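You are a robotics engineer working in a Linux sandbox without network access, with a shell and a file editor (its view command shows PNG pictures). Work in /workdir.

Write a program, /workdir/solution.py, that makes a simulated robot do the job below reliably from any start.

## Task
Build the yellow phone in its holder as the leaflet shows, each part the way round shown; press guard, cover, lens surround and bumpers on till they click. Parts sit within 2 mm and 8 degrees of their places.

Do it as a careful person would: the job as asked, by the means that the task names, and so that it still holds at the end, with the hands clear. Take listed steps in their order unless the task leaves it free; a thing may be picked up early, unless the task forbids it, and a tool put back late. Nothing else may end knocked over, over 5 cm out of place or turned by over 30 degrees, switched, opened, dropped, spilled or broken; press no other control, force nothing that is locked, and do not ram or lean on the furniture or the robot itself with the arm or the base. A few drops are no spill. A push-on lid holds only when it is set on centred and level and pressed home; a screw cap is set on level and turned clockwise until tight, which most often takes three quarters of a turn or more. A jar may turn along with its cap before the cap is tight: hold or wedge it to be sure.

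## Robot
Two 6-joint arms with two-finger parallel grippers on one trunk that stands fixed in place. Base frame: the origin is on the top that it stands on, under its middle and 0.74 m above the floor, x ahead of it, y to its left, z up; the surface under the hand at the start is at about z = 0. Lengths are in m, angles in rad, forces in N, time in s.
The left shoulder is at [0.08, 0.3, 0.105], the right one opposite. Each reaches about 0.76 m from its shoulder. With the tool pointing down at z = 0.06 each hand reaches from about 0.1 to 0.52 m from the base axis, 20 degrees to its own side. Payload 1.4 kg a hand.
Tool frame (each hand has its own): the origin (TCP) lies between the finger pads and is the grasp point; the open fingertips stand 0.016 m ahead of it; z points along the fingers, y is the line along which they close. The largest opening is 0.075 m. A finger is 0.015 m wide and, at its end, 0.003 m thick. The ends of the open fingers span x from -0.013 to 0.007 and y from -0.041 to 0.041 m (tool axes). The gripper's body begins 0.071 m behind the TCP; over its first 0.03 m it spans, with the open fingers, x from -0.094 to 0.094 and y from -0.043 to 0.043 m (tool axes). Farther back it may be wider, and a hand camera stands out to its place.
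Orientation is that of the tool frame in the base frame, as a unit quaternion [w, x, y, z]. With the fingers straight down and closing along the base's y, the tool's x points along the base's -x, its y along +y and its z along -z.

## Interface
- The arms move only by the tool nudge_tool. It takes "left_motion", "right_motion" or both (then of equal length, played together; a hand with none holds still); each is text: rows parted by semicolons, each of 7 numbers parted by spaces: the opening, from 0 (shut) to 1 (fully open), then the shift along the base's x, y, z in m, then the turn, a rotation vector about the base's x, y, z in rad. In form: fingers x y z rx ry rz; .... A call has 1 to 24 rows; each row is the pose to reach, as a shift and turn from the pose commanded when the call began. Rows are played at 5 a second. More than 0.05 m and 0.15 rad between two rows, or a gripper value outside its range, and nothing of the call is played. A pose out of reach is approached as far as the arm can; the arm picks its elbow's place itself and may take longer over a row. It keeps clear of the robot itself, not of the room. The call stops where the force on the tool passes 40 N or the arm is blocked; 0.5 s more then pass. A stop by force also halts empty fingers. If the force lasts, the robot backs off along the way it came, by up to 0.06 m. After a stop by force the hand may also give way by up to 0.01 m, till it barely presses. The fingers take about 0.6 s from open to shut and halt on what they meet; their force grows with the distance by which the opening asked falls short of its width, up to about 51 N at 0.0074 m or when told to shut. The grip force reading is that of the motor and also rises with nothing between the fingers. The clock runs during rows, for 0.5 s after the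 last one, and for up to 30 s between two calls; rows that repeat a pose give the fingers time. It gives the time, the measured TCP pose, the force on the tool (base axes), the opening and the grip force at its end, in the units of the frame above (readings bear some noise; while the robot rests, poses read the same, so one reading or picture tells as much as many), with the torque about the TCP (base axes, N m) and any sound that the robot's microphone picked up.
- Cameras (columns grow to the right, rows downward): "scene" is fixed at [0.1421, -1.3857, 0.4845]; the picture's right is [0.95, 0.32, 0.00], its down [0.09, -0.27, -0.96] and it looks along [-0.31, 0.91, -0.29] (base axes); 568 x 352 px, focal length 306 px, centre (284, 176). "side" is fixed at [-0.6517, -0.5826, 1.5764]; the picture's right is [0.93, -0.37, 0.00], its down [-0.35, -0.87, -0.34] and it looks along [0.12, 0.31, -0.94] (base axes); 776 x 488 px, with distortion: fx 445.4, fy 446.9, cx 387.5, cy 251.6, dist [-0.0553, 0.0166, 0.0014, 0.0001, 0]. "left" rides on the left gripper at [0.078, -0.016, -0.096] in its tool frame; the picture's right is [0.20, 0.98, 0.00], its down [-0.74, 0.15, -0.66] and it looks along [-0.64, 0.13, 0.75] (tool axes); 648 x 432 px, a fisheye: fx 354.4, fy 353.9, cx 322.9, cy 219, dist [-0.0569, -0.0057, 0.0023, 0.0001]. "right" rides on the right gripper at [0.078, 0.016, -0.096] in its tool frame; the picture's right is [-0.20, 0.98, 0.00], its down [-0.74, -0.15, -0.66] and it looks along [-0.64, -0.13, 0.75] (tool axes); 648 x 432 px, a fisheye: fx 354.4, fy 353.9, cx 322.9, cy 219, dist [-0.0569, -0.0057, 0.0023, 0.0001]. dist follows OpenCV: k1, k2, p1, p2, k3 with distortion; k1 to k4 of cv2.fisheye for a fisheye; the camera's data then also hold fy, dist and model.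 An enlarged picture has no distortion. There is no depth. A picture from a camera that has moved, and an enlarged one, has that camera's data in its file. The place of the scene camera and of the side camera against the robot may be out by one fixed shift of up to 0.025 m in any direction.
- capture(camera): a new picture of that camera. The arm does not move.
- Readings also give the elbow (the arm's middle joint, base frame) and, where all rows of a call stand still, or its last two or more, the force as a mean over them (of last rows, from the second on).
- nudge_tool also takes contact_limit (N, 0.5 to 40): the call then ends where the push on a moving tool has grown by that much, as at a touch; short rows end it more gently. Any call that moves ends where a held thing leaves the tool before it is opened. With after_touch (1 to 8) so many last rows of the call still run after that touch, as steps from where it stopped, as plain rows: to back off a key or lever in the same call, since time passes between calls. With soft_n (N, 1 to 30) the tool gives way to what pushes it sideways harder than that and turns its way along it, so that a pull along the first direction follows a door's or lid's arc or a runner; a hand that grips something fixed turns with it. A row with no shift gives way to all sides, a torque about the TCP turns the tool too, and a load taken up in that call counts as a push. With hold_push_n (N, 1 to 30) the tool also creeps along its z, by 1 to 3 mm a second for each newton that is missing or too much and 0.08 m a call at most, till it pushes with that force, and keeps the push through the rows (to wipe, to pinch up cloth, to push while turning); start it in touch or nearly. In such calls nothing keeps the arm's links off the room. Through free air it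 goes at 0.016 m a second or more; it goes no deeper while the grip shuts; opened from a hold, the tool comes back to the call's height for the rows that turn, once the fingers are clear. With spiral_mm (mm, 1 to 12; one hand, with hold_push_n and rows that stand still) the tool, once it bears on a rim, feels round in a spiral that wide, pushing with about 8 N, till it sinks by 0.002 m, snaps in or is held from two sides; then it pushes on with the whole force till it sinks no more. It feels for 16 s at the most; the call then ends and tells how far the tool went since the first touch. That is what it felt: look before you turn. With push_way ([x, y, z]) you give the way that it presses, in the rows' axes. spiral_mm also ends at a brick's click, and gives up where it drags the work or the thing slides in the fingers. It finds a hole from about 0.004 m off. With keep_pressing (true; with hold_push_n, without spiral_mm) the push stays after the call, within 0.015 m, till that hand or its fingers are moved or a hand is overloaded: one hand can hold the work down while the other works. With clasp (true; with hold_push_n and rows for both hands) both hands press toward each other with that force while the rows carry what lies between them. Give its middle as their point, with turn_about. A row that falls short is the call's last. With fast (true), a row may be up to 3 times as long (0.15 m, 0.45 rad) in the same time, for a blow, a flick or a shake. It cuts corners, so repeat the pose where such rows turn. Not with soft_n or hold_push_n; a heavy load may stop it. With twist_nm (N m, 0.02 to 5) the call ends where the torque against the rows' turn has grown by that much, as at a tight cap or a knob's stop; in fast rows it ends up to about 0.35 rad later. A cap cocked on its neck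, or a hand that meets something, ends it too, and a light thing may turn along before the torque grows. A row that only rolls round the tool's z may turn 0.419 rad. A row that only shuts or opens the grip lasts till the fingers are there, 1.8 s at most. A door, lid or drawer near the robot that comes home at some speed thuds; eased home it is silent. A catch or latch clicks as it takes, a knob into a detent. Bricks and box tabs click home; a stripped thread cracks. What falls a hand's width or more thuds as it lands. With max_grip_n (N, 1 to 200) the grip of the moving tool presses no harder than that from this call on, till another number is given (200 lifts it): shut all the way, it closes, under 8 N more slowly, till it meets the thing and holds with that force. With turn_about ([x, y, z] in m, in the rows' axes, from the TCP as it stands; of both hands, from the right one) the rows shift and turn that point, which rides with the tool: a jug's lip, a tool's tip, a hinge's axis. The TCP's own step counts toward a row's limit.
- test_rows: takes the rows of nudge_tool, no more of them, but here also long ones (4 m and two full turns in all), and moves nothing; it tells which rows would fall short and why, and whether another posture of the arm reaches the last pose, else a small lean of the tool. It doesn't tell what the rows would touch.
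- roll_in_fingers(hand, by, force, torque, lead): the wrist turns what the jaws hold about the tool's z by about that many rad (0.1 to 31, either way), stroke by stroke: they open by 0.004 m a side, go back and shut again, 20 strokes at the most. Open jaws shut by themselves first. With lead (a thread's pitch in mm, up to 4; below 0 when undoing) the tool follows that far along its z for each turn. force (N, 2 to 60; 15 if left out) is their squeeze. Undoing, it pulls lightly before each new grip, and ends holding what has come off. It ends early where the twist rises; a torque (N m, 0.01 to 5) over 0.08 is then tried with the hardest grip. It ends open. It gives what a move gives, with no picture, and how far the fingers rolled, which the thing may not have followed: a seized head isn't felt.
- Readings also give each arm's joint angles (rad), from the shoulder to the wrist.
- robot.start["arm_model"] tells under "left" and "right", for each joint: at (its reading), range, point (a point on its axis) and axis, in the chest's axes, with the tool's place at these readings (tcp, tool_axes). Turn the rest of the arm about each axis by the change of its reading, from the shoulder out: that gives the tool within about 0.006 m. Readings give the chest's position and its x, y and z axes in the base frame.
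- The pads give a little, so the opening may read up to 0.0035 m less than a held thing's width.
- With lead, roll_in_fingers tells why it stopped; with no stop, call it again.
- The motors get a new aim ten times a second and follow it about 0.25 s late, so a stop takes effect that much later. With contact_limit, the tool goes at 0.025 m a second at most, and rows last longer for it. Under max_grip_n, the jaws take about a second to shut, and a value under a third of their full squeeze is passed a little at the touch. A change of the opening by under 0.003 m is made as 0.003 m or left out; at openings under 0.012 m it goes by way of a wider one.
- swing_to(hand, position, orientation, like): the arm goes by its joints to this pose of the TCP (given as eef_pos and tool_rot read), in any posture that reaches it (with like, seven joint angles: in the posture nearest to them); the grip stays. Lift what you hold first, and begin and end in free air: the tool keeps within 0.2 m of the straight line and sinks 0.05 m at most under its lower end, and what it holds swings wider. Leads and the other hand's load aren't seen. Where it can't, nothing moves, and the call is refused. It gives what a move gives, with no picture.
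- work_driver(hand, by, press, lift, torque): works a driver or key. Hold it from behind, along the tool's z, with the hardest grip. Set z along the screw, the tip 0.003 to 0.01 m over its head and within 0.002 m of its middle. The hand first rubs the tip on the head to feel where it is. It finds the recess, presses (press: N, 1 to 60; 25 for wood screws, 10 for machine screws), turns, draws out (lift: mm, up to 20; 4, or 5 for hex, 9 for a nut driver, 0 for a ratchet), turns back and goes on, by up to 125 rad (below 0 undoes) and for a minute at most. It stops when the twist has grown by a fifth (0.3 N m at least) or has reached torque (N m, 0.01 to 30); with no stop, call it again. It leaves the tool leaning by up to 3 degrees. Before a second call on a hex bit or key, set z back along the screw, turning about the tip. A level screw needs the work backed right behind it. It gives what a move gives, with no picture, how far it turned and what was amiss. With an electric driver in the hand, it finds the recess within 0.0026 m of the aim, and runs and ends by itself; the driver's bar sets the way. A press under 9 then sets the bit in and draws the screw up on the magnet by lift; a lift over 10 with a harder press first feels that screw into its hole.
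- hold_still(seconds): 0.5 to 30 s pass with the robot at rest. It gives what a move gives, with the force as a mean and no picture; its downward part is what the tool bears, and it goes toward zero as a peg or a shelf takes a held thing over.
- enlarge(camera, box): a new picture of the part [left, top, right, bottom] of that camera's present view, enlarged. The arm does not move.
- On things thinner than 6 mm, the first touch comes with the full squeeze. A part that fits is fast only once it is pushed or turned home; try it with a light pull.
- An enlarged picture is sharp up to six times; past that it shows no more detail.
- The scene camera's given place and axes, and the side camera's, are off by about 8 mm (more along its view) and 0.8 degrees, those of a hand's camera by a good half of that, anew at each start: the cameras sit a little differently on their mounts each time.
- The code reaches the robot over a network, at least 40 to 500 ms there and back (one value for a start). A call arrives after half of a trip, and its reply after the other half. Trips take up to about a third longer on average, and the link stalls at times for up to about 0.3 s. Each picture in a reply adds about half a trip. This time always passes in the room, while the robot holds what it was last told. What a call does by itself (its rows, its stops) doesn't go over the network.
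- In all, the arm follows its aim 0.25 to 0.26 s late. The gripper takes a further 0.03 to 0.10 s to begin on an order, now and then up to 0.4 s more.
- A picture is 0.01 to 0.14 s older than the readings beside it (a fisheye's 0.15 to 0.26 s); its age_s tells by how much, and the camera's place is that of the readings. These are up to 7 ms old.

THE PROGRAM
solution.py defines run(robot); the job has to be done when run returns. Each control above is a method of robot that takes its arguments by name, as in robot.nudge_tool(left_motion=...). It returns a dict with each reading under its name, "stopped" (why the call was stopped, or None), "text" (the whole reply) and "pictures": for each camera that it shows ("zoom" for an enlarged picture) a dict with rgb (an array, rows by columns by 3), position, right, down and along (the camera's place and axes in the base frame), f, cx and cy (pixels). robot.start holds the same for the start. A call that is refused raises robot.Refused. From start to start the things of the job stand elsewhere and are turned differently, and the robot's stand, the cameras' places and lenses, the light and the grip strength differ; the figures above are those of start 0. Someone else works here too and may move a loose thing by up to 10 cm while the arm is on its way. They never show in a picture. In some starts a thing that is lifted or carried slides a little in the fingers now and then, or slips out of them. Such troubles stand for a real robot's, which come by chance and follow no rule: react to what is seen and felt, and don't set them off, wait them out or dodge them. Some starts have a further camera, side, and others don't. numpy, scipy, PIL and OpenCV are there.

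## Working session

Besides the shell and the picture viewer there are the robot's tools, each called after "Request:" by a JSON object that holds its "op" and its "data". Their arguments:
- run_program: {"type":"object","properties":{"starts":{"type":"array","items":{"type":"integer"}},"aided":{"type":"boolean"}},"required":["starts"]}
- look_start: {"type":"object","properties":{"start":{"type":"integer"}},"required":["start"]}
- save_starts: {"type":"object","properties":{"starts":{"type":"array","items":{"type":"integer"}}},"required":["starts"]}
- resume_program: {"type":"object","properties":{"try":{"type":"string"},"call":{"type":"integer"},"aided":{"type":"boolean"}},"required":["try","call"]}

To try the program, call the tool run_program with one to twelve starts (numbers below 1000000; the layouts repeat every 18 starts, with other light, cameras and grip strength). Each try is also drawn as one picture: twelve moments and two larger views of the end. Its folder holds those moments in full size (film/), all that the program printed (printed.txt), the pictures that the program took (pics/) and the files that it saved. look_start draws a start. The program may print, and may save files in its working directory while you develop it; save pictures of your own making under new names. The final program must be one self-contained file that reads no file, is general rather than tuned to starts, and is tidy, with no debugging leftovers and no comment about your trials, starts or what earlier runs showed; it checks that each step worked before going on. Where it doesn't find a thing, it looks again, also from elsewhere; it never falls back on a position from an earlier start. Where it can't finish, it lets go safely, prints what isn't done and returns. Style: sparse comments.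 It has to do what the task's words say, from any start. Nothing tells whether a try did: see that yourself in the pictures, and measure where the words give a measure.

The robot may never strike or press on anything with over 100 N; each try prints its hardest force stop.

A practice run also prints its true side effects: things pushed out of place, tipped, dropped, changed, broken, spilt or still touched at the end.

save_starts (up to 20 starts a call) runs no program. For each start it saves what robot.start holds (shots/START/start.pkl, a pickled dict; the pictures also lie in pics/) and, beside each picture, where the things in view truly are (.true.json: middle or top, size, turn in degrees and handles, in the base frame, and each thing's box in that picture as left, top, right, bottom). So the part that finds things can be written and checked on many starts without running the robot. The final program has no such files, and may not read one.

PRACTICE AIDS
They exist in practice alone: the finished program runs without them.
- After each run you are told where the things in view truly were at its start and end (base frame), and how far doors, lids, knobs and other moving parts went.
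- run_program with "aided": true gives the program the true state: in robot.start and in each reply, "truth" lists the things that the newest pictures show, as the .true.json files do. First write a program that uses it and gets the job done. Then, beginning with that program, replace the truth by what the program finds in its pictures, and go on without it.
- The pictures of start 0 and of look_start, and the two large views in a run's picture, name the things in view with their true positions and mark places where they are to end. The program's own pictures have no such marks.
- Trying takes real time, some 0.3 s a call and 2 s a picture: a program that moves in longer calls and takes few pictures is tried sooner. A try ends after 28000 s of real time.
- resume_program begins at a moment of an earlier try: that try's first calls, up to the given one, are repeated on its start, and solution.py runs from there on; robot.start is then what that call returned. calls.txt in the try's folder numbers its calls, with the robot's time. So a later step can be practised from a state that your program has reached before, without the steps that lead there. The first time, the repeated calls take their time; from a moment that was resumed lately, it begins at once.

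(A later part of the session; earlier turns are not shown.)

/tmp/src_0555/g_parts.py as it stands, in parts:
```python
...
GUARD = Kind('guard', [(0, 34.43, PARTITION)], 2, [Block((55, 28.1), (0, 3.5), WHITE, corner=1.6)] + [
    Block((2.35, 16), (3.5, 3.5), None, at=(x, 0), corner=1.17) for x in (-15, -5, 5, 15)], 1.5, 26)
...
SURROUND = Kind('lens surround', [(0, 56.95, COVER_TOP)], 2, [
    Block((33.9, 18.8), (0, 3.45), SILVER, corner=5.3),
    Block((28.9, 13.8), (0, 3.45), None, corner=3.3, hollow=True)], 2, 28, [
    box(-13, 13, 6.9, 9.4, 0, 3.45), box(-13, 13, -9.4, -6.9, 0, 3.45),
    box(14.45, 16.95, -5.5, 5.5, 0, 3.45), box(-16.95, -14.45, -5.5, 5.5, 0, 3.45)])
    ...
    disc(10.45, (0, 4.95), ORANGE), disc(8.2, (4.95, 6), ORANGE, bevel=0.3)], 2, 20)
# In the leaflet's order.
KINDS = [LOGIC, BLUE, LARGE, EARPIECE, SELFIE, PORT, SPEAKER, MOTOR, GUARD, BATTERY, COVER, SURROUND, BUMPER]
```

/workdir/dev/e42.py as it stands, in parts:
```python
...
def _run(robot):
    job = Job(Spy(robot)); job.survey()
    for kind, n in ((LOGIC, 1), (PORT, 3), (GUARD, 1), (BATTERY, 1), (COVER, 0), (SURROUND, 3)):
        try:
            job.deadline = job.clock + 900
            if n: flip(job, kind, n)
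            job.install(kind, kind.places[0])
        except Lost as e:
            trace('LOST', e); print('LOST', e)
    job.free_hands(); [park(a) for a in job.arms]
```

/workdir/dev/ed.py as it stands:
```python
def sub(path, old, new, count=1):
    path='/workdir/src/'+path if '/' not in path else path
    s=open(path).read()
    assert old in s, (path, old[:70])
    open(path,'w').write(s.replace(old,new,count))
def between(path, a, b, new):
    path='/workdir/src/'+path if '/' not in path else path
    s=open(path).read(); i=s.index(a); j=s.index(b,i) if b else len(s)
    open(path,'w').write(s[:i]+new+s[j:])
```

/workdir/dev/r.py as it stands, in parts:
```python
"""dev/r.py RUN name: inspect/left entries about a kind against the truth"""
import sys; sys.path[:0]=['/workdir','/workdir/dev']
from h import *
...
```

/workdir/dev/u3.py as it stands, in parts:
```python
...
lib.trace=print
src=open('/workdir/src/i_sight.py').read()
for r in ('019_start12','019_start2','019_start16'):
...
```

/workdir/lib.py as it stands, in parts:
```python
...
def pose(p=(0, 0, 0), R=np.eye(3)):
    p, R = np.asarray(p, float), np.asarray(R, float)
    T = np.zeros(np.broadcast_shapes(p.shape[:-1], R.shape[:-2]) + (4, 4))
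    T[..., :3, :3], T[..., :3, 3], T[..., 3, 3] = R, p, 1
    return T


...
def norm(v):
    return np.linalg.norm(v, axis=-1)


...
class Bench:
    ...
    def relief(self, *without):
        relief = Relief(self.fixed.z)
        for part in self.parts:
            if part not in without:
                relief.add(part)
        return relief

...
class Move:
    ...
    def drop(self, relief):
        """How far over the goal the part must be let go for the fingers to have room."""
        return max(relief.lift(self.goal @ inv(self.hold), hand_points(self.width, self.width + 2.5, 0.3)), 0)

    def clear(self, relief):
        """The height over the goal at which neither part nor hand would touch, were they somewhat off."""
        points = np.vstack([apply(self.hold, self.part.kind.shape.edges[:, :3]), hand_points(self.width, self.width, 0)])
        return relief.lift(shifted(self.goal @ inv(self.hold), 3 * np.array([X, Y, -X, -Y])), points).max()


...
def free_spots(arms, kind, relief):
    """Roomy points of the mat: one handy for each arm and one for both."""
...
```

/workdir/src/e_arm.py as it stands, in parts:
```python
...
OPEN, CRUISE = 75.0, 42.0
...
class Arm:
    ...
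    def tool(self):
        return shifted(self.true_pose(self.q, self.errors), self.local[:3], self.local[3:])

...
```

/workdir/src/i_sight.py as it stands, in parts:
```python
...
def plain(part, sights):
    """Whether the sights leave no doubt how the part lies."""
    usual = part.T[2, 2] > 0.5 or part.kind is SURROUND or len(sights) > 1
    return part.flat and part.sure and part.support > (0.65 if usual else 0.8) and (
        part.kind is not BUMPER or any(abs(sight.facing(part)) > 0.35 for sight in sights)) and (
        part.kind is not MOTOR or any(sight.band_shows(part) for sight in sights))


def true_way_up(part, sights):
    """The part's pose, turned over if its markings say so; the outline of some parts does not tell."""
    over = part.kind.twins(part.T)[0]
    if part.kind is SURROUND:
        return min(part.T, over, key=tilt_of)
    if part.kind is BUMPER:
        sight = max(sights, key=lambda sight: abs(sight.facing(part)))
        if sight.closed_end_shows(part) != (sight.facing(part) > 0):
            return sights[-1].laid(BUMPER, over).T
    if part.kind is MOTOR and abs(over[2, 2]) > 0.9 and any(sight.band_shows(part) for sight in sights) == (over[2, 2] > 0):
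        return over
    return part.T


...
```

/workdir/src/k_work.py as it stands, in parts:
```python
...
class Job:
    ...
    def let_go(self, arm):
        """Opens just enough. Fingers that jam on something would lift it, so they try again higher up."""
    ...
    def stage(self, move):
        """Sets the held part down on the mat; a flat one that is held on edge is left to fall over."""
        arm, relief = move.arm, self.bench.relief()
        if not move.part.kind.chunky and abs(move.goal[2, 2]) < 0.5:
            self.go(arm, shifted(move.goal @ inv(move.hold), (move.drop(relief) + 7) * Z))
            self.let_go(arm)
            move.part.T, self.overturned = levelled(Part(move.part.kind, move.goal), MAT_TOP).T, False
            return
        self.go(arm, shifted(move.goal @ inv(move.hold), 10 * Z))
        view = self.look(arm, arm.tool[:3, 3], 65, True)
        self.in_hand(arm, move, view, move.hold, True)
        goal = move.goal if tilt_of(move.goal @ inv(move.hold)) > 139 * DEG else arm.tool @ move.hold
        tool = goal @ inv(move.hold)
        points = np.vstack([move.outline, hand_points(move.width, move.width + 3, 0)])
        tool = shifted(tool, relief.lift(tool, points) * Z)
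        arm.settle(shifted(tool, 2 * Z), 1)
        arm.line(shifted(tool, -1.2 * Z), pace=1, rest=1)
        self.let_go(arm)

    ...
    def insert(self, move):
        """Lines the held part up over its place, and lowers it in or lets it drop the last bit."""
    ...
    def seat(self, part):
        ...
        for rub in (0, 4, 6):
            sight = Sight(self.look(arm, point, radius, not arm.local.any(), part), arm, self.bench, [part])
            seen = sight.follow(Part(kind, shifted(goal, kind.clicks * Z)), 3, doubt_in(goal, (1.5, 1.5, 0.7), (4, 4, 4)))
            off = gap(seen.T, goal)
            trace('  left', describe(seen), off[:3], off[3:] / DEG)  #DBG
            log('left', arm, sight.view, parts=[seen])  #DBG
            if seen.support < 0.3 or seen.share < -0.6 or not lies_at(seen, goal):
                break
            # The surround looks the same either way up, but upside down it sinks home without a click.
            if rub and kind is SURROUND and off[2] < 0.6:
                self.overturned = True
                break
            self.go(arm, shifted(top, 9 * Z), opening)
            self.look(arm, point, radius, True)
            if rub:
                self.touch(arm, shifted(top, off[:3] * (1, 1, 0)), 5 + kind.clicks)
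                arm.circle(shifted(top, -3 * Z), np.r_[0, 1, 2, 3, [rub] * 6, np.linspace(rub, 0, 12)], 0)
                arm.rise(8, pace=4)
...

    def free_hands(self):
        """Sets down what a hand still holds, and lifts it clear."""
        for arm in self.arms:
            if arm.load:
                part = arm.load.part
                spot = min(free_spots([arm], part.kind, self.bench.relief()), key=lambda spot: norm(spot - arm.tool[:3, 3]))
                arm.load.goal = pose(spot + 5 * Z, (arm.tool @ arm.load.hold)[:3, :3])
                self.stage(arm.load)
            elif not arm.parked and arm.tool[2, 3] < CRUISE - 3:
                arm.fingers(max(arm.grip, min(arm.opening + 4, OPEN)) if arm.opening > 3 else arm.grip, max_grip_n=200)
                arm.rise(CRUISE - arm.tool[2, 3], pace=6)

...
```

```bash
cd /workdir; grep -n "BROKEN" runs/042_start8/trace.txt | cut -c1-420 | head -8; echo; grep -n "BROKEN" runs/042_start4/trace.txt | cut -c1-520 | head -6; echo; grep -c BROKEN runs/042*/trace.txt; grep -n "=====.*relay" runs/042*/trace.txt | cut -c1-220
```

```text
1096:.1681 l 4  [ 0.2 33.9 22.4] off [ -0.3   0.6 -42.4] [2.1 1.  0.1] F [-1.1 -0.2  0.5] op 0.0 BROKEN ['stopped in row 4 (left hand): the force on the tool passed its limit at 40 N (the readings are from after the stop); the commanded pose is now the measured one']
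1457:.2316 l 4  [-6.4 35.8 20.4] off [  6.4  -1.3 -68.5] [ 2.2 -0.9  0.4] F [ 0.9 -0.1  6.7] op 0.0 BROKEN ['stopped in row 2 (left hand): the force on the tool passed its limit at 40 N (the readings are from after the stop); the commanded pose is now the measured one']
3524:.5446 l 17  [-212.6  108.8   51.9] off [  5.  -47.2   1.1] [-18.   26.3 -77.8] F [1.4 0.6 0.2] op 74.9 BROKEN ["left hand out of reach, approached as far as the arm can: row 5 (row 5: the arm would meet the robot's body; short by 0.002 m and 0.052 rad)"]

316:.401 r 21  [-97.4 -34.   76. ] off [ -4.6   9.4 -18. ] [-7.7 -3.8  5.1] F [-0.6  2.7  0. ] op 24.2 BROKEN ["right hand out of reach, approached as far as the arm can: row 20 (row 20: the arm would meet the robot's body; short by 0.006 m and 0.07 rad)"]
317:.401 r 3  [-97.2 -34.4  75.5] off [ -4.8   9.8 -17.5] [-7.4 -3.8  5. ] F [ 0.2 -0.9  0.1] op 24.2 BROKEN ["right hand out of reach, approached as far as the arm can: row 1 (row 1: the arm would meet the robot's body; short by 0.008 m and 0.07 rad)"]
318:.403 r 3  [-89.1 -24.1  75.6] off [-13.5  -0.1 -18.2] [-0.6 -0.1  0.1] F [-0.1  0.   0.6] op 24.2 BROKEN ["right hand out of reach, approached as far as the arm can: row 3 (row 3: the arm would meet the robot's body; short by 0.021 m and 0.0 rad)"]
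319:.404 r 2  [-88.5 -24.4  72. ] off [-14.2   0.2 -14.7] [ 0.3  0.1 -0.2] F [ 0.3 -1.4  0.6] op 24.2 BROKEN ["right hand out of reach, approached as far as the arm can: row 2 (row 2: the arm would meet the robot's body; short by 0.021 m and 0.0 rad)"]
321:.404 r 3  [-89.  -25.5  72.5] off [-12.4 -22.6 -14.8] [0.2 0.1 0. ] F [ 0.  -0.6 -0.8] op 24.2 BROKEN ["right hand out of reach, approached as far as the arm can: row 1 (row 1: the arm would meet the robot's body; short by 0.013 m and 0.0 rad)"]
322:.405 r 3  [-89.  -25.5  72.3] off [-12.4 -22.7 -14.7] [0.1 0.1 0. ] F [-0.5 -0.2 -0.8] op 24.2 BROKEN ["right hand out of reach, approached as far as the arm can: row 1 (row 1: the arm would meet the robot's body; short by 0.016 m and 0.0 rad)"]

runs/042_start3/trace.txt:4
runs/042_start4/trace.txt:332
runs/042_start7/trace.txt:0
runs/042_start8/trace.txt:3
runs/042_start3/trace.txt:215:===== logic board left relay cost 13.0 hold [ 3.01 -0.    2.91] tilts 33.9999999999894 71.00000000010473 25.0 28.5 [-101.25   20.72   35.37]
runs/042_start3/trace.txt:327:===== logic board right relay cost 15.2 hold [6.46 0.   0.57] tilts 19.868563662127343 3.5433890168143307 54.6 57.6 [-100.   20.    9.]
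runs/042_start3/trace.txt:2564:===== lens surround right relay cost 1.4 hold [0.44 0.   0.88] tilts 8.046009380348352 0.18801795587174297 33.9 43.9 [-102.   26.    9.]
runs/042_start3/trace.txt:2695:===== lens surround right relay cost 14.5 hold [-2.26 -0.    2.49] tilts 44.999999999996845 60.000000000135174 18.8 21.8 [-85.67 132.    25.37]
runs/042_start4/trace.txt:202:===== logic board left relay cost 13.7 hold [-1.27 -0.    3.48] tilts 44.99999999985806 60.000000000134605 25.0 28.5 [-99.45 -48.    35.37]
runs/042_start4/trace.txt:278:===== logic board right relay cost 14.0 hold [-1.27  0.    3.48] tilts 44.99999999997269 60.000000000135074 25.0 28.5 [-99.45 -24.    35.37]
runs/042_start7/trace.txt:189:===== logic board left relay cost 13.2 hold [-1.27  0.    3.48] tilts 44.99999999982498 60.00000000013446 25.0 28.5 [  2.   145.45  35.37]
runs/042_start7/trace.txt:210:===== logic board left relay cost 13.3 hold [3.01 0.   2.91] tilts 33.99999999995333 71.00000000010601 25.0 28.5 [ -93.45 -100.     35.37]
runs/042_start7/trace.txt:2495:===== lens surround left relay cost 14.6 hold [-2.26 -0.    2.49] tilts 44.99999999988228 60.000000000280565 18.8 21.8 [-103.67 -158.     25.37]
runs/042_start8/trace.txt:184:===== logic board right relay cost 13.4 hold [3.   0.   2.93] tilts 34.00000871028902 70.96898168062023 25.0 28.5 [ -63.45 -134.     35.37]
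runs/042_start8/trace.txt:2683:===== lens surround right relay cost 14.7 hold [-2.26 -0.    2.49] tilts 44.99999999988228 60.00000000028059 18.8 21.8 [ -63.67 -132.     25.37]
runs/042_start8/trace.txt:2859:===== lens surround right relay cost 14.7 hold [-2.26 -0.    2.49] tilts 44.999999999882334 60.00000000028048 18.8 21.8 [ -63.67 -132.     25.37]
```

```bash
cd /workdir; grep -n -A3 "^class \(Trouble\|Slipped\|Lost\)" src/*.py; sed -n 1,25p src/a_geometry.py; grep -n "def park" -A22 src/*.py; sed -n 1085,1125p runs/042_start8/trace.txt | cut -c1-200
```

```text
src/a_geometry.py:20:class Trouble(Exception):
src/a_geometry.py-21-    """A step did not work out."""
src/a_geometry.py-22-
src/a_geometry.py-23-
src/a_geometry.py:24:class Lost(Exception):
src/a_geometry.py-25-    """Nothing more is left to try."""
src/a_geometry.py-26-
src/a_geometry.py-27-
src/a_geometry.py:28:class Slipped(Trouble):
src/a_geometry.py-29-    """What was held has left the fingers."""
src/a_geometry.py-30-
src/a_geometry.py-31-
"""Builds the yellow phone. Lengths are in mm and poses are 4 x 4 matrices.

Work axes: the origin lies on the table under the phone's middle, y points to its camera end.
Tool axes: the robot's, with the origin moved to the very end of the fingers.
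"""
from functools import lru_cache, partial
from itertools import islice, product

import cv2
import numpy as np
from scipy.optimize import least_squares
from scipy.spatial import ConvexHull
from scipy.spatial.transform import Rotation

X, Y, Z = np.eye(3)
DOWN = np.diag([-1.0, 1.0, -1.0])
DEG = np.pi / 180


class Trouble(Exception):
    """A step did not work out."""


class Lost(Exception):
    """Nothing more is left to try."""
src/f_locate.py:41:def park(arm):
src/f_locate.py-42-    if not arm.parked:
src/f_locate.py-43-        if arm.tool[2, 3] < 70:
src/f_locate.py-44-            arm.rise(80 - arm.tool[2, 3], pace=25)
src/f_locate.py-45-        aside = pose((270, 440 * arm.out, 135), turn(Z * 0.6 * arm.out) @ turn(-0.2 * Y) @ DOWN)
src/f_locate.py-46-        arm.travel(arm.true_pose(arm.chain.inverse(aside)[0], arm.errors), OPEN, rest=0)
src/f_locate.py-47-        arm.parked = True
src/f_locate.py-48-
src/f_locate.py-49-
src/f_locate.py-50-def settle_in(arm):
src/f_locate.py-51-    """Finds the phone, and learns where the arm, its camera and its fingers truly are."""
src/f_locate.py-52-    reaches = (12, 8, 5, 3, 1.5, 1, 0.7)
src/f_locate.py-53-    fingers_found = False
src/f_locate.py-54-    for x, y, yaw in ((270, 110, -0.65), (300, 250, -0.2), (200, 20, -1.0), (380, 150, -0.4)) * 2:
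src/f_locate.py-55-        arm.travel(pose((x, y * arm.out, 130), turn(Z * yaw * arm.out) @ DOWN), OPEN)
src/f_locate.py-56-        fingers_found = fingers_found or arm.find_fingers()
src/f_locate.py-57-        view, candidates = find_phone(arm)
src/f_locate.py-58-        fits = []
src/f_locate.py-59-        for T in candidates:
src/f_locate.py-60-            arm.base = inv(T)
src/f_locate.py-61-            view.T = arm.camera
src/f_locate.py-62-            fits.append((arm.fit_rig(view, [15] * 3 + [4 * DEG] * 3, reaches), arm.base))
src/f_locate.py-63-        fit, arm.base = max(fits, key=lambda f: f[0].count)
.1654 l 16  [-0.9 32.8 27.6] off [-0.8  0.7 -0.9] [-0.2  0.1 -0.1] F [ 1.2 -0.8  1.4] op 0.0  
.1658 l 16  [-1.6 33.9 26.8] off [-0.1 -0.4 -0.1] [-0.2  0.1 -0. ] F [ 0.   0.  -0.6] op 0.0  
.1660 l 7  [-0.6 33.4 20.7] off [-1.1  0.1 -4.9] [ 0.1  0.6 -0. ] F [ 0.8 -0.9  3.6] op 0.0  
.1665 l 22  [ 1.  33.5 20.8] off [-1.   0.9 -3.1] [0.2 0.4 0.1] F [-1.5  0.8  1.5] op 0.0  
.1667 l 3  [ 1.3 34.1 27.1] off [-0.2 -0.5  1.7] [-0.1 -0.4 -0.1] F [-0.9 -0.2 -0.7] op 0.0  
.1671 l 16  [ 0.4 34.1 25. ] off [-0.4  0.4 -0.3] [ 0.1  0.  -0. ] F [-1.9  0.8  0.3] op 0.0  
.1673 l 6  [ 1.7 33.9 20.5] off [-1.7  0.5 -4.8] [ 0.3  0.3 -0.1] F [ 0.7 -1.   3.8] op 0.0  
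.1674 l 4  [ 2.2 34.1 20.3] off [ -2.2   0.3 -12.5] [ 0.4  0.5 -0.1] F [ 2.6 -0.2  9.1] op 0.0  
.1676 l 4  [ 2.  33.5 20.1] off [ -2.    0.9 -19.2] [ 1.1  1.2 -0.1] F [ 0.8  0.6 12.6] op 0.0  
.1678 l 4  [ 2.1 33.4 19.6] off [ -2.1   1.1 -25.7] [ 1.4  1.4 -0.2] F [ 0.6  1.2 17.6] op 0.0  
.1679 l 4  [ 2.  33.3 19.2] off [ -2.    1.2 -32.2] [ 1.8  1.3 -0. ] F [-0.9  1.2 17.3] op 0.0  
.1681 l 4  [ 0.2 33.9 22.4] off [ -0.3   0.6 -42.4] [2.1 1.  0.1] F [-1.1 -0.2  0.5] op 0.0 BROKEN ['stopped in row 4 (left hand): the force on the tool passed its limit at 40 N (the readings are from
.1682 l 2  [ 2.7 32.9 20.7] off [-2.7  1.5 -4. ] [0.6 0.3 0.1] F [-0.3 -0.5  3.4] op 0.0  
  pressed 6 0 False left
.1684 l 5  [ 4.5 32.5 31.2] off [-1.8  0.6  5.6] [ 0.1 -0.  -0.1] F [ 1.4 -0.5  0. ] op 0.0  
.1686 l 2  [ 5.  32.9 31.7] off [-2.2  0.2  5.1] [-0.2  0.3  0.1] F [ 1.4 -0.2  0.3] op 74.9  
!!! the guard did not go home
.1687 l 2 {'max_grip_n': 200} [ 4.9 32.9 31.7] off [-2.1  0.2  5.1] [-0.2  0.3  0.1] F [ 0.4  0.  -0.4] op 74.9  
.1688 l 1  [ 5.5 33.1 35.9] off [-0.6 -0.1  6.1] [-0.1 -0.1  0. ] F [-0.3  0.3 -0.6] op 74.9  
.1689 l 1  [ 6.9 33.3 36.9] off [-1.3 -0.2  5.1] [0.1 0.3 0.1] F [ 0.5  0.7 -0.4] op 74.9  
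.1691 l 5  [ 2.1 32.8 68.8] off [-2.2 -0.6  5.6] [ 0.2  0.2 -0.3] F [ 2.2 -1.5  0.3] op 74.9  
.1692 l 2  [ 1.8 32.7 68.7] off [-1.9 -0.4  5.7] [ 0.1 -0.  -0.3] F [0.5 0.7 0.5] op 74.9  
  rig 0.99 225 [0.67 0.84 0.16] [-0.1  -0.09  0.1 ] sd [0.2  0.18 0.6 ]
  inspect guard [ 0.2 31.9 18.8] t0 y1 w609 sh-0.02 su0.75
  [pic 149 inspect]
.1698 l 11  [ 0.3 30.2 70. ] off [-0.4  2.   4.4] [-0.5  0.2  0.5] F [-1.6  1.2 -0.7] op 74.9  
.1699 l 2  [ 0.9 30.9 69.8] off [-1.   1.3  4.6] [-0.4  0.3  0.2] F [ 0.6 -0.4 -0.2] op 74.9  
  rig 0.88 194 [ 0.15 -0.78  0.98] [-0.07 -0.11 -0.08] sd [0.18 0.48 0.36]
  inspect guard [ 0.2 31.8 19. ] t1 y1 w769 sh-0.02 su0.80
  [pic 150 inspect]
===== guard left final cost 1.6 hold [-0.01  0.    1.2 ] tilts 1.1237805126707485 0.19991674071761167 28.1 38.1 [ 0.   34.43 17.2 ]
.1705 l 2  [ 0.3 30.4 71. ] off [-0.3  1.1  4.4] [-0.5  0.1  0.2] F [ 0.8  0.4 -1.1] op 38.1  
.1707 l 6  [ 2.8 32.3 38.9] off [-2.6 -0.1  3.1] [-0.1  0.6 -0.1] F [ 0.3 -0.8 -0.8] op 38.1  
.1708 l 2  [ 5.3 31.  34.9] off [-5.1  1.1  1.6] [ 0.1  0.9 -0.3] F [0.8 0.4 0.9] op 38.1  
  rig 0.83 159 [0.55 1.   0.67] [ 0.04 -0.07  0.09] sd [0.23 0.29 0.58]
  track guard [ 0.1 32.  19. ] t1 y1 w1039 sh-0.01 su0.94 [-0.09  0.21  0.  ] [-0.    0.    0.01]
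  [pic 151 track]
.1710 l 3  [ 3.  32.3 25.2] off [-2.9 -0.1  1.8] [-0.   0.9 -0.1] F [ 0.3 -0.3  0.2] op 38.1  
.1714 l 16  [ 3.1 31.2 23.4] off [-2.9  1.   3.6] [-0.1  0.7 -0.1] F [ 1.1 -0.3  0.8] op 38.1  
.1719 l 16  [-0.  33.2 27.1] off [ 0.2 -1.  -0.2] [-0.1 -0.1  0.1] F [ 1.1 -0.2 -0.6] op 38.1  
.1723 l 16  [-0.3 32.  26.9] off [ 0.4  0.2 -0. ] [-0.1 -0.1  0.1] F [-2.5  1.7 -0.7] op 38.1  
```

```bash
cd /workdir; for f in runs/03[4-9]*/trace.txt runs/04*/trace.txt; do grep -H "  left guard\|  left lens\|pressed . 0" $f | awk -v f=$f '/left (guard|lens)/{if(prev ~ /False/) print substr($0,1,190)} {prev=$0}'; done | head -40; echo; grep -h "  left guard" runs/039*/trace.txt runs/041*/trace.txt | cut -c1-160 | head -30
```

```text
runs/037_start161/trace.txt:  left lens surround [ 0.4 61.1 27.2] t9 y2 w1010 sh0.29 su0.99 [0.37 3.89 0.78] [-9.35  0.67  1.59]
runs/037_start161/trace.txt:  left lens surround [ 0.2 57.6 27.5] t4 y-0 w-67 sh-0.35 su0.39 [0.2  0.56 1.04] [-3.69  0.25  0.01]
runs/037_start161/trace.txt:  left lens surround [ 0.7 56.7 27.1] t0 y-1 w852 sh0.26 su0.99 [ 0.66 -0.25  0.68] [-0.1  -0.01 -0.51]
runs/038_start162/trace.txt:  left lens surround [ 0.5 56.7 26.6] t2 y0 w876 sh0.28 su0.98 [ 0.46 -0.24  0.14] [-1.04  1.18  0.51]
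runs/038_start162/trace.txt:  left lens surround [-0.  56.8 26.5] t1 y1 w888 sh0.28 su0.99 [-0.06 -0.15  0.11] [-0.96  1.07  0.85]
runs/038_start162/trace.txt:  left lens surround [ 0.4 57.  26.5] t1 y-0 w757 sh0.31 su0.94 [0.36 0.02 0.11] [ 0.13  0.67 -0.22]
runs/038_start162/trace.txt:  left lens surround [ 0.3 56.9 26.5] t2 y1 w887 sh0.28 su0.99 [ 0.3  -0.04  0.11] [-1.08  1.04  0.63]
runs/038_start162/trace.txt:  left lens surround [ 0.3 56.9 26.5] t2 y1 w895 sh0.28 su0.99 [ 0.26 -0.1   0.09] [-1.16  1.08  1.01]
runs/038_start162/trace.txt:  left lens surround [-0.  56.7 26.7] t1 y-0 w849 sh0.43 su0.99 [-0.04 -0.22  0.23] [ 0.1   0.73 -0.21]
runs/038_start162/trace.txt:  left lens surround [ 0.  56.7 26.5] t2 y1 w884 sh0.28 su0.98 [ 0.01 -0.25  0.09] [-1.13  1.08  0.54]
runs/038_start162/trace.txt:  left lens surround [-0.1 56.8 26.5] t2 y1 w887 sh0.27 su0.99 [-0.1  -0.18  0.06] [-1.07  1.07  0.76]
runs/038_start162/trace.txt:  left lens surround [ 0.1 56.7 26.5] t1 y-0 w874 sh0.55 su0.98 [ 0.05 -0.26  0.11] [ 0.09  0.64 -0.25]
runs/038_start162/trace.txt:  left lens surround [ 0.1 56.7 26.5] t1 y0 w887 sh0.27 su0.98 [ 0.03 -0.24  0.07] [-1.06  1.05  0.47]
runs/038_start162/trace.txt:  left lens surround [-0.1 56.8 26.5] t1 y1 w898 sh0.27 su0.99 [-0.1  -0.16  0.07] [-1.01  1.02  0.99]
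runs/038_start162/trace.txt:  left lens surround [ 0.  56.6 26.7] t1 y-0 w807 sh0.55 su0.98 [ 0.01 -0.31  0.24] [-0.05  0.78 -0.15]
runs/038_start162/trace.txt:  left lens surround [-0.  57.  26.5] t1 y1 w892 sh0.28 su0.99 [-0.07  0.02  0.09] [-1.05  1.04  0.81]
runs/038_start162/trace.txt:  left lens surround [-0.  56.7 26.5] t1 y1 w890 sh0.27 su0.99 [-0.07 -0.25  0.09] [-0.97  1.12  0.76]
runs/038_start162/trace.txt:  left lens surround [-0.  57.  26.6] t1 y-0 w725 sh0.32 su0.94 [-0.04  0.05  0.17] [ 0.12  0.68 -0.4 ]
runs/038_start162/trace.txt:  left lens surround [ 0.1 56.9 26.5] t2 y0 w892 sh0.28 su0.99 [ 0.08 -0.06  0.11] [-1.05  1.13  0.38]
runs/038_start162/trace.txt:  left lens surround [ 0.1 56.8 26.5] t2 y1 w896 sh0.28 su0.99 [ 0.1  -0.19  0.06] [-1.1   1.03  0.76]
runs/038_start162/trace.txt:  left lens surround [-0.1 56.7 26.7] t1 y-0 w761 sh0.44 su0.99 [-0.08 -0.27  0.28] [ 0.03  0.76 -0.26]
runs/038_start162/trace.txt:  left lens surround [ 0.1 56.7 26.5] t1 y0 w887 sh0.27 su0.99 [ 0.08 -0.26  0.06] [-1.07  1.05  0.35]
runs/038_start162/trace.txt:  left lens surround [ 0.  56.8 26.5] t2 y1 w890 sh0.27 su0.99 [-0.03 -0.2   0.11] [-1.05  1.11  0.61]
runs/038_start162/trace.txt:  left lens surround [ 2.5 56.8 26.9] t3 y1 w948 sh0.52 su0.99 [ 2.4  -0.17  0.46] [0.86 2.83 0.76]
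runs/038_start162/trace.txt:  left lens surround [ 2.5 56.8 27. ] t3 y-0 w902 sh0.50 su1.00 [ 2.37 -0.12  0.59] [ 1.01  2.84 -0.11]
runs/038_start162/trace.txt:  left lens surround [ 3.1 56.7 27. ] t3 y0 w930 sh0.51 su1.00 [ 3.02 -0.23  0.58] [0.86 2.78 0.13]
runs/038_start162/trace.txt:  left lens surround [ 0.3 56.8 26.6] t1 y-0 w801 sh0.38 su1.00 [ 0.29 -0.2   0.17] [-0.    0.66 -0.13]
runs/038_start162/trace.txt:  left lens surround [ 0.4 56.7 26.5] t1 y1 w900 sh0.28 su0.99 [ 0.37 -0.26  0.08] [-1.04  1.    0.63]
runs/038_start162/trace.txt:  left lens surround [-0.  56.7 26.5] t1 y1 w905 sh0.27 su1.00 [-0.03 -0.24  0.07] [-0.98  1.04  0.68]
runs/038_start162/trace.txt:  left lens surround [ 0.5 56.6 26.6] t1 y0 w823 sh0.55 su0.97 [ 0.44 -0.35  0.21] [0.06 0.77 0.02]
runs/038_start162/trace.txt:  left lens surround [ 0.4 56.7 26.5] t1 y1 w886 sh0.27 su0.99 [ 0.33 -0.24  0.11] [-1.02  1.05  0.67]
runs/038_start162/trace.txt:  left lens surround [-0.  56.9 26.5] t1 y1 w892 sh0.28 su0.99 [-0.06 -0.07  0.1 ] [-1.03  1.08  1.27]
runs/038_start162/trace.txt:  left lens surround [ 0.2 56.8 26.6] t1 y-0 w757 sh0.31 su0.94 [ 0.19 -0.11  0.19] [ 0.2   0.69 -0.36]
runs/038_start162/trace.txt:  left lens surround [ 0.4 56.8 26.5] t1 y0 w887 sh0.27 su0.99 [ 0.34 -0.21  0.1 ] [-0.99  1.06  0.38]
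runs/038_start162/trace.txt:  left lens surround [ 0.  56.9 26.5] t1 y1 w894 sh0.27 su0.99 [-0.01 -0.11  0.08] [-1.    1.04  0.87]
runs/038_start162/trace.txt:  left lens surround [ 0.1 56.8 26.6] t1 y-1 w801 sh0.40 su0.96 [ 0.09 -0.13  0.2 ] [ 0.19  0.72 -0.68]
runs/038_start162/trace.txt:  left lens surround [ 0.2 56.9 26.5] t2 y0 w895 sh0.28 su0.99 [ 0.19 -0.07  0.12] [-1.05  1.15  0.22]
runs/038_start162/trace.txt:  left lens surround [-0.1 56.7 26.5] t1 y1 w912 sh0.28 su1.00 [-0.08 -0.25  0.07] [-0.95  1.03  0.62]
runs/038_start162/trace.txt:  left lens surround [-0.  57.  26.6] t1 y-0 w674 sh0.32 su0.93 [-0.06  0.05  0.22] [ 0.03  0.71 -0.21]
runs/038_start162/trace.txt:  left lens surround [-0.  57.2 26.5] t2 y0 w902 sh0.27 su0.99 [-0.07  0.24  0.1 ] [-1.22  1.04  0.42]

  left guard [-0.1 34.6 20.1] t0 y180 w1173 sh-0.02 su0.99 [-0.1   0.16  1.12] [-0.04 -0.27 -0.4 ]
  left guard [-0.1 34.3 20.1] t0 y-0 w852 sh-0.21 su1.00 [-0.07 -0.09  1.13] [ 0.11 -0.12 -0.48]
  left guard [ 0.  34.7 20.4] t0 y-180 w928 sh-0.10 su0.97 [0.03 0.31 1.41] [ 0.19 -0.32  0.15]
  left guard [ 0.3 34.2 20.1] t0 y-0 w976 sh-0.04 su0.95 [ 0.35 -0.18  1.11] [ 0.08 -0.28 -0.16]
  left guard [ 0.1 34.2 20. ] t0 y180 w1071 sh-0.02 su0.99 [ 0.15 -0.27  1.05] [ 0.03 -0.34 -0.09]
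  left guard [-0.2 34.6 20.3] t0 y-180 w1014 sh-0.08 su0.99 [-0.18  0.19  1.4 ] [-0.12 -0.22  0.03]
  left guard [-0.1 34.6 20.4] t0 y180 w1174 sh-0.03 su1.00 [-0.05  0.14  1.43] [-0.09 -0.15 -0.38]
  left guard [-0.2 34.7 20.3] t0 y-0 w1143 sh-0.03 su0.99 [-0.19  0.22  1.39] [ 0.02 -0.23 -0.32]
  left guard [ 0.2 34.3 20.2] t0 y180 w1166 sh-0.02 su0.98 [ 0.23 -0.11  1.21] [-0.02 -0.12 -0.15]
  left guard [-0.  34.2 20.3] t0 y-0 w1095 sh-0.04 su0.98 [-0.01 -0.26  1.37] [-0.08 -0.38 -0.05]
  left guard [-0.  34.5 20.3] t0 y-0 w893 sh-0.07 su0.93 [0.   0.1  1.38] [ 0.09 -0.37 -0.05]
  left guard [ 0.1 34.3 20.7] t0 y-0 w861 sh-0.11 su0.92 [ 0.07 -0.1   1.71] [-0.08 -0.25 -0.32]
  left guard [ 0.  34.2 20.3] t0 y180 w949 sh-0.09 su0.95 [ 0.03 -0.19  1.39] [-0.02 -0.35 -0.09]
  left guard [-0.5 34.8 20.5] t0 y179 w931 sh-0.05 su0.92 [-0.5   0.39  1.55] [-0.02 -0.07 -0.53]
  left guard [ 0.  34.7 20.3] t0 y180 w1140 sh-0.05 su0.99 [0.03 0.26 1.34] [ 0.15 -0.07 -0.33]
  left guard [-0.1 34.5 20.2] t0 y-0 w860 sh-0.09 su0.94 [-0.12  0.09  1.24] [-0.04 -0.16 -0.01]
  left guard [-0.2 34.4 20.4] t0 y-180 w1096 sh-0.01 su0.99 [-0.2  -0.03  1.46] [-0.05 -0.29  0.11]
  left guard [ 0.6 34.7 19.9] t0 y-180 w1110 sh-0.03 su0.97 [0.58 0.24 0.94] [-0.16 -0.4   0.03]
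  left guard [-0.4 34.6 20.3] t0 y180 w1045 sh-0.04 su0.99 [-0.36  0.21  1.36] [ 0.13 -0.34 -0.16]
  left guard [-0.6 34.4 20.6] t0 y-180 w952 sh-0.02 su0.91 [-0.58 -0.03  1.64] [-0.04 -0.35  0.07]
  left guard [ 0.  34.5 20.1] t0 y-0 w1145 sh-0.04 su0.99 [0.01 0.1  1.13] [ 0.19 -0.07 -0.06]
  left guard [ 0.3 34.2 19.9] t0 y-180 w1156 sh-0.03 su0.99 [ 0.27 -0.26  0.98] [ 0.01 -0.26  0.03]
  left guard [ 0.2 34.2 20. ] t0 y-0 w1174 sh-0.03 su0.99 [ 0.17 -0.25  1.07] [ 0.03 -0.24 -0.13]
```

```bash
cd /workdir; cat > /tmp/ed1.py <<'EOF'
import sys; sys.path.insert(0,'/workdir/dev')
from ed import *
sub('g_parts.py', "# In the leaflet's order.", "# These look the same either way up.\nTWO_FACED = (GUARD, SURROUND)\n# In the leaflet's order.")
sub('i_sight.py', "part.kind is SURROUND or len(sights) > 1", "part.kind in TWO_FACED or len(sights) > 1")
sub('i_sight.py', "    if part.kind is SURROUND:\n        return min(part.T, over", "    if part.kind in TWO_FACED:\n        return min(part.T, over")
sub('k_work.py', """            # The surround looks the same either way up, but upside down it sinks home without a click.
            if rub and kind is SURROUND and off[2] < 0.6:""", """            # Only when upside down do these lie low without a click.
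            if rub and kind in TWO_FACED and off[2] < 0.6:""")
sub('k_work.py', "(move.drop(relief) + 7) * Z))", "(move.clear(relief) + 7) * Z))")
between('k_work.py', "    def free_hands(self):", "            elif not arm.parked and arm.tool[2, 3] < CRUISE - 3:", '''    def put_down(self, move):
        """Sets the held part down on the mat, or else back where it was; failing that, lets go of it."""
        arm, part = move.arm, move.part
        spot = min(free_spots([arm], part.kind, self.bench.relief()), key=lambda spot: norm(spot - arm.tool[:3, 3]))
        for goal in [pose(spot + 5 * Z, T[:3, :3]) for T in (arm.tool @ move.hold, part.T)] + [part.T]:
            try:
                move.goal = goal
                return self.stage(move)
            except Trouble:
                if not arm.load:
                    raise
        self.let_go(arm)

    def free_hands(self):
        """Sets down what a hand still holds, and lifts it clear."""
        for arm in self.arms:
            if arm.load:
                self.put_down(arm.load)
''')
EOF
python3 /tmp/ed1.py; grep -n "def free_hands" -B16 -A10 src/k_work.py; cat dev/e38.py | head -60; cat build.sh
```

```text
461-        part.T = seen.T if seen.support > 0.3 else goal
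462-        raise Trouble(f'the {kind.name} did not go home')
463-
464-    def put_down(self, move):
465-        """Sets the held part down on the mat, or else back where it was; failing that, lets go of it."""
466-        arm, part = move.arm, move.part
467-        spot = min(free_spots([arm], part.kind, self.bench.relief()), key=lambda spot: norm(spot - arm.tool[:3, 3]))
468-        for goal in [pose(spot + 5 * Z, T[:3, :3]) for T in (arm.tool @ move.hold, part.T)] + [part.T]:
469-            try:
470-                move.goal = goal
471-                return self.stage(move)
472-            except Trouble:
473-                if not arm.load:
474-                    raise
475-        self.let_go(arm)
476-
477:    def free_hands(self):
478-        """Sets down what a hand still holds, and lifts it clear."""
479-        for arm in self.arms:
480-            if arm.load:
481-                self.put_down(arm.load)
482-            elif not arm.parked and arm.tool[2, 3] < CRUISE - 3:
483-                arm.fingers(max(arm.grip, min(arm.opening + 4, OPEN)) if arm.opening > 3 else arm.grip, max_grip_n=200)
484-                arm.rise(CRUISE - arm.tool[2, 3], pace=6)
485-
486-    def install(self, kind, place):
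487-        near, coaxed, angle = place[:3, 3], False, 0


import zlib
class Spy:
    def __init__(s, r): s._r, s.start, s.Refused = r, r.start, r.Refused
    def __getattr__(s, n):
        def call(**k):
            r = getattr(s._r, n)(**k)
            if r.get('truth'): TRUTH[0] = r['truth']
            return r
        return call
DUE = [0]
_insert = Job.insert
def _drop_insert(self, move):
    if not DUE[0]:
        return _insert(self, move)
    DUE[0] -= 1
    arm, kind = move.arm, move.part.kind
    for _ in range(50):
        if kind.radius > 20:
            side = RNG.choice([1, 1, -1])
            p = np.array([side * RNG.uniform(25, 58), RNG.uniform(-45, 45) * (0.4 if kind is COVER else 1), 0])
            if RNG.random() < 0.25 and kind is not COVER: p = np.array([RNG.uniform(-25, 25), RNG.choice([1, -1]) * RNG.uniform(62, 90), 0])
        else:
            p = np.array([RNG.uniform(-45, 45), RNG.uniform(-80, 80), 0]) if RNG.random() < 0.5 else move.goal[:3, 3] * (1, 1, 0) + RNG.normal(0, 7, 3) * (1, 1, 0)
        T = pose(p + Z * RNG.uniform(32, 45), turn(Z * RNG.normal(0, 0.25)) @ move.goal[:3, :3]) @ inv(move.hold)
        if arm.ease(T[None], 60)[0] > 0.05: break
    self.go(arm, T)
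    trace('DROP', kind.name, p)
    part = move.part; part.T = arm.tool @ move.hold; arm.load = None
    arm.fingers(min(move.width + 6, OPEN), max_grip_n=200); arm.fingers(arm.grip)
    raise Slipped(part)
Job.insert = _drop_insert
def _run(robot):
    global RNG
    RNG = np.random.default_rng(zlib.crc32(repr(robot.start['left_joint angles']).encode() + robot.start['pictures']['left']['rgb'].tobytes()))
    job = Job(Spy(robot)); job.survey()
    for kind, n in ((LOGIC, 2), (SELFIE, 1), (PORT, 2), (MOTOR, 2), (GUARD, 2), (BATTERY, 2), (COVER, 2), (SURROUND, 2)):
        DUE[0] = n
        try:
            job.install(kind, kind.places[0])
        except Lost as e:
            trace('LOST', e); print('LOST', e); DUE[0] = 0
    job.free_hands(); [park(a) for a in job.arms]
#!/bin/bash
# ./build.sh                -> final solution.py (lines tagged #DBG removed)
# ./build.sh dev/common.py  -> solution.py with tracing
cd /workdir; cat src/*.py | grep -v '#DBG' > lib.py
if [ $# -eq 0 ]; then cp lib.py solution.py; else cat src/*.py "$@" > solution.py; fi
python3 -m py_compile solution.py && wc -l solution.py
```

```bash
cd /workdir; for f in runs/03[5-9]*/trace.txt runs/041*/trace.txt; do awk -v f=$f '/^  inspect /{last=$0} /^===== (logic|port|battery|cover|guard)/{ if (last ~ / t1[0-9][0-9] /) print f, last, substr($0,1,60)}' $f; done | cut -c1-230 | head -30
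```

```text
runs/038_start162/trace.txt   inspect port board [-59.1  -6.8  11. ] t180 y5 w420 sh0.77 su0.68 ===== port board right relay cost 2.7 hold [-4.  -0.  -2.4] 
runs/038_start162/trace.txt   inspect port board [-56.8   0.5  10.4] t173 y-172 w515 sh0.81 su0.84 ===== port board left relay cost 9.0 hold [-4.02  0.   -1.12
runs/038_start162/trace.txt   inspect port board [-56.7  -4.5  10.9] t173 y8 w596 sh0.81 su0.88 ===== port board left relay cost 7.5 hold [-0.01  0.   -1.3 
runs/038_start162/trace.txt   inspect port board [-57.8  -5.2  11. ] t180 y-177 w414 sh0.80 su0.66 ===== port board right relay cost 5.5 hold [ 1.24  0.   -1.3
runs/038_start162/trace.txt   inspect port board [-103.4  -18.7   11. ] t180 y64 w450 sh0.81 su0.73 ===== port board right relay cost 2.1 hold [-0.  -0.  -2.4] 
runs/038_start162/trace.txt   inspect port board [-107.9   16.8   11. ] t180 y-178 w456 sh0.80 su0.67 ===== port board right relay cost 2.1 hold [-0.  -0.  -2.4] 
runs/038_start162/trace.txt   inspect port board [-108.6   16.5   11. ] t180 y-178 w443 sh0.80 su0.66 ===== port board right relay cost 2.1 hold [-0.  -0.  -2.4] 
runs/038_start162/trace.txt   inspect port board [-108.5   17.2   11. ] t180 y-178 w453 sh0.80 su0.68 ===== port board right relay cost 2.1 hold [-0.  -0.  -2.4] 
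runs/038_start162/trace.txt   inspect port board [-108.2   15.2   11. ] t180 y-179 w437 sh0.80 su0.65 ===== port board right relay cost 2.1 hold [-0.  -0.  -2.4] 
runs/038_start162/trace.txt   inspect port board [-108.8   16.5   11. ] t180 y-178 w444 sh0.80 su0.66 ===== port board right relay cost 2.1 hold [-0.  -0.  -2.4] 
runs/038_start162/trace.txt   inspect port board [-107.5   16.9   11. ] t180 y-178 w455 sh0.81 su0.68 ===== port board right relay cost 2.1 hold [-0.  -0.  -2.4] 
runs/038_start162/trace.txt   inspect port board [-107.9   17.2   11. ] t180 y-178 w436 sh0.80 su0.65 ===== port board right relay cost 2.1 hold [-0.  -0.  -2.4] 
runs/038_start162/trace.txt   inspect port board [-107.7   15.3   11. ] t180 y-178 w445 sh0.80 su0.66 ===== port board right relay cost 2.1 hold [-0.  -0.  -2.4] 
runs/038_start162/trace.txt   inspect port board [-108.1   18.1   11. ] t180 y-178 w437 sh0.80 su0.65 ===== port board right relay cost 2.1 hold [-0.  -0.  -2.4] 
runs/038_start162/trace.txt   inspect port board [-107.7   16.3   11. ] t180 y-179 w445 sh0.80 su0.66 ===== port board right relay cost 2.1 hold [-0.  -0.  -2.4] 
runs/038_start162/trace.txt   inspect port board [-108.5   16.6   10.9] t180 y-178 w443 sh0.80 su0.66 ===== port board right relay cost 2.1 hold [-0.  -0.  -2.4] 
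runs/038_start162/trace.txt   inspect port board [-107.8   16.9   11. ] t180 y-178 w455 sh0.80 su0.68 ===== port board right relay cost 2.1 hold [-0.  -0.  -2.4] 
runs/038_start162/trace.txt   inspect port board [-107.9   17.1   11. ] t180 y-178 w451 sh0.80 su0.67 ===== port board right relay cost 2.1 hold [-0.  -0.  -2.4] 
runs/038_start162/trace.txt   inspect port board [-106.3   16.2   11. ] t180 y-177 w449 sh0.81 su0.67 ===== port board right relay cost 2.1 hold [-0.  -0.  -2.4] 
runs/038_start162/trace.txt   inspect port board [-108.4   16.9   11. ] t180 y-178 w459 sh0.80 su0.69 ===== port board right relay cost 2.1 hold [-0.  -0.  -2.4] 
runs/038_start162/trace.txt   inspect port board [-107.4   17.3   11. ] t180 y-179 w441 sh0.80 su0.65 ===== port board right relay cost 2.1 hold [-0.  -0.  -2.4] 
runs/038_start162/trace.txt   inspect port board [-107.6   16.2   11. ] t180 y-178 w443 sh0.80 su0.66 ===== port board right relay cost 2.1 hold [-0.  -0.  -2.4] 
runs/038_start162/trace.txt   inspect port board [-106.5   17.5   11. ] t180 y-3 w416 sh0.81 su0.62 ===== port board left relay cost 2.1 hold [-0.  -0.  -2.4] t
runs/038_start163/trace.txt   inspect port board [-17.9 -51.4  20.1] t172 y-35 w479 sh0.81 su0.80 ===== port board right relay cost 5.0 hold [ 6.45  0.   -2.7
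runs/038_start163/trace.txt   inspect port board [  60.6 -118.4   11. ] t180 y28 w410 sh0.81 su0.67 ===== port board right relay cost 2.1 hold [-0.  -0.  -2.4] 
runs/038_start163/trace.txt   inspect port board [  60.2 -116.4   11. ] t180 y1 w392 sh0.78 su0.63 ===== port board right relay cost 2.1 hold [ 0.   0.  -2.4] 
runs/038_start163/trace.txt   inspect port board [  61.  -119.3   11. ] t180 y29 w411 sh0.81 su0.67 ===== port board right relay cost 2.1 hold [-0.  -0.  -2.4] 
runs/038_start163/trace.txt   inspect port board [  59.9 -117.7   11. ] t180 y-30 w388 sh0.80 su0.62 ===== port board right relay cost 2.1 hold [ 0.   0.  -2.4] 
runs/038_start163/trace.txt   inspect port board [  60.8 -119.2   11. ] t180 y150 w391 sh0.81 su0.63 ===== port board right relay cost 2.1 hold [-0.  -0.  -2.4] 
runs/038_start163/trace.txt   inspect port board [  60.  -116.5   11. ] t180 y3 w376 sh0.78 su0.61 ===== port board right relay cost 2.1 hold [ 0.   0.  -2.4] 
```

```bash
cd /workdir; sed -e 's/((LOGIC, 1), (PORT, 3), (GUARD, 1), (BATTERY, 1), (COVER, 0), (SURROUND, 3))/((LOGIC, 1), (GUARD, 1))/' dev/e42.py > dev/e43.py; ./build.sh dev/common.py dev/e43.py
```

```text
2476 solution.py
```

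Request:
{"op": "run_program", "data": {"starts": [4,8], "aided": true}}

```text
start 4: the program ran to its end; ended at 1217 s after 590 calls; force stops 1, the hardest at 40 N; side effects: none; picture: runs/043_start4/film.png
truly, at the start (base frame, m): large camera module middle [0.449, 0.305, 0.004], turned -44.0 degrees; blue camera module middle [0.404, 0.347, 0.004], turned -132.0 degrees; selfie camera module middle [0.503, 0.114, 0.003], turned -163.0 degrees; red earpiece middle [0.275, 0.21, 0.012], turned -16.0 degrees; black loudspeaker middle [0.302, -0.083, 0.013], turned 175.0 degrees; green port board middle [0.315, -0.13, 0.018], turned -90.0 degrees; green logic board middle [0.4, 0.175, 0.018], turned -90.0 degrees; orange-banded battery middle [0.469, -0.08, 0.013], turned 163.0 degrees; white board guard middle [0.4, 0.245, 0.018], turned -90.0 degrees; ribbed back cover middle [0.43, 0.04, 0.019], turned -90.0 degrees; silver lens surround middle [0.415, -0.175, 0.018], turned -90.0 degrees; yellow polishing cloth middle [0.408, -0.389, 0.016], its own corners [[0.403, -0.392, 0.001], [0.362, -0.481, 0.002], [0.423, -0.497, 0.009], [0.488, -0.272, 0.003]], 36% lying open; purple screen cloth middle [0.417, 0.508, 0.014], its own corners [[0.31, 0.552, 0.009], [0.326, 0.529, 0.001], [0.496, 0.484, 0.001], [0.491, 0.59, 0.001]], 36% lying open; yellow phone frame middle [0.32, 0.04, 0.016], turned -90.0 degrees; blue work board middle [0.33, 0.04, 0.009], turned -90.0 degrees; phone building leaflet middle [0.627, 0.023, 0.133], turned -91.0 degrees
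truly, at the end (base frame, m): selfie camera module middle [0.503, 0.114, 0.003], turned -163.0 degrees; red earpiece middle [0.275, 0.21, 0.012], turned -16.0 degrees; vibration motor middle [0.19, 0.143, 0.012], turned -159.0 degrees; black loudspeaker middle [0.302, -0.083, 0.013], turned 175.0 degrees; green port board middle [0.315, -0.13, 0.018], turned -90.0 degrees; green logic board middle [0.321, 0.074, 0.015], turned -90.0 degrees; orange-banded battery middle [0.469, -0.08, 0.013], turned 164.0 degrees; white board guard middle [0.32, 0.074, 0.019], turned -90.0 degrees; ribbed back cover middle [0.43, 0.04, 0.019], turned -90.0 degrees; silver lens surround middle [0.415, -0.175, 0.018], turned -90.0 degrees; orange corner bumper middle [0.096, 0.02, 0.003], turned 23.0 degrees; orange corner bumper middle [0.146, -0.204, 0.003], turned -91.0 degrees; orange corner bumper middle [0.155, -0.232, 0.003], turned 123.0 degrees; orange corner bumper middle [0.228, -0.094, 0.012], turned -47.0 degrees; yellow polishing cloth middle [0.408, -0.389, 0.016], its own corners [[0.403, -0.392, 0.001], [0.362, -0.481, 0.002], [0.423, -0.497, 0.009], [0.488, -0.272, 0.003]], 36% lying open; purple screen cloth middle [0.417, 0.508, 0.014], its own corners [[0.31, 0.552, 0.009], [0.326, 0.529, 0.001], [0.496, 0.484, 0.001], [0.491, 0.59, 0.001]], 36% lying open
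guard: the guard did not go home
guard: the guard is not as it was
guard: the left hand did not get to [-98. -48.  57.]

start 8: the program ran to its end; ended at 1294 s after 546 calls; force stops 0; side effects: none; picture: runs/043_start8/film.png
truly, at the start (base frame, m): large camera module middle [0.5, 0.223, 0.004], turned -166.0 degrees; blue camera module middle [0.506, 0.265, 0.004], turned -30.0 degrees; selfie camera module middle [0.425, 0.324, 0.012], turned -121.0 degrees; black loudspeaker middle [0.315, -0.025, 0.013], turned -90.0 degrees; green port board middle [0.315, -0.08, 0.018], turned -90.0 degrees; green logic board middle [0.4, 0.225, 0.018], turned -90.0 degrees; orange-banded battery middle [0.375, -0.034, 0.013], turned 10.0 degrees; white board guard middle [0.4, 0.295, 0.018], turned -90.0 degrees; ribbed back cover middle [0.43, 0.09, 0.019], turned -90.0 degrees; silver lens surround middle [0.415, -0.125, 0.018], turned -90.0 degrees; yellow polishing cloth middle [0.408, -0.339, 0.016], its own corners [[0.403, -0.342, 0.001], [0.362, -0.431, 0.002], [0.423, -0.447, 0.009], [0.488, -0.222, 0.003]], 36% lying open; yellow phone frame middle [0.32, 0.09, 0.016], turned -90.0 degrees; blue work board middle [0.33, 0.09, 0.009], turned -90.0 degrees; purple screen cloth middle [0.417, 0.558, 0.014], its own corners [[0.31, 0.602, 0.009], [0.326, 0.579, 0.001], [0.496, 0.534, 0.001], [0.491, 0.64, 0.001]], 36% lying open; phone building leaflet middle [0.625, 0.09, 0.133], turned -90.0 degrees
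truly, at the end (base frame, m): large camera module middle [0.5, 0.223, 0.004], turned -166.0 degrees; blue camera module middle [0.506, 0.265, 0.004], turned -30.0 degrees; red earpiece middle [0.156, 0.093, 0.003], turned 17.0 degrees; vibration motor middle [0.184, 0.035, 0.012], turned 124.0 degrees; black loudspeaker middle [0.315, -0.025, 0.013], turned -90.0 degrees; green port board middle [0.315, -0.08, 0.018], turned -90.0 degrees; green logic board middle [0.321, 0.124, 0.015], turned -90.0 degrees; orange-banded battery middle [0.375, -0.034, 0.013], turned 10.0 degrees; white board guard middle [0.32, 0.124, 0.019], turned -90.0 degrees; ribbed back cover middle [0.43, 0.09, 0.019], turned -90.0 degrees; orange corner bumper middle [0.24, 0.114, 0.012], turned 149.0 degrees; orange corner bumper middle [0.178, -0.202, 0.003], turned -123.0 degrees; orange corner bumper middle [0.204, -0.066, 0.012], turned 89.0 degrees; yellow polishing cloth middle [0.408, -0.339, 0.016], its own corners [[0.403, -0.342, 0.001], [0.362, -0.431, 0.002], [0.423, -0.447, 0.009], [0.488, -0.222, 0.003]], 36% lying open; purple screen cloth middle [0.417, 0.558, 0.014], its own corners [[0.31, 0.602, 0.009], [0.326, 0.579, 0.001], [0.496, 0.534, 0.001], [0.491, 0.64, 0.001]], 36% lying open; yellow phone frame middle [0.32, 0.09, 0.016], turned -90.0 degrees
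guard: the guard did not go home
guard: the fingers did not get hold of the guard
guard: the fingers did not get hold of the guard
```

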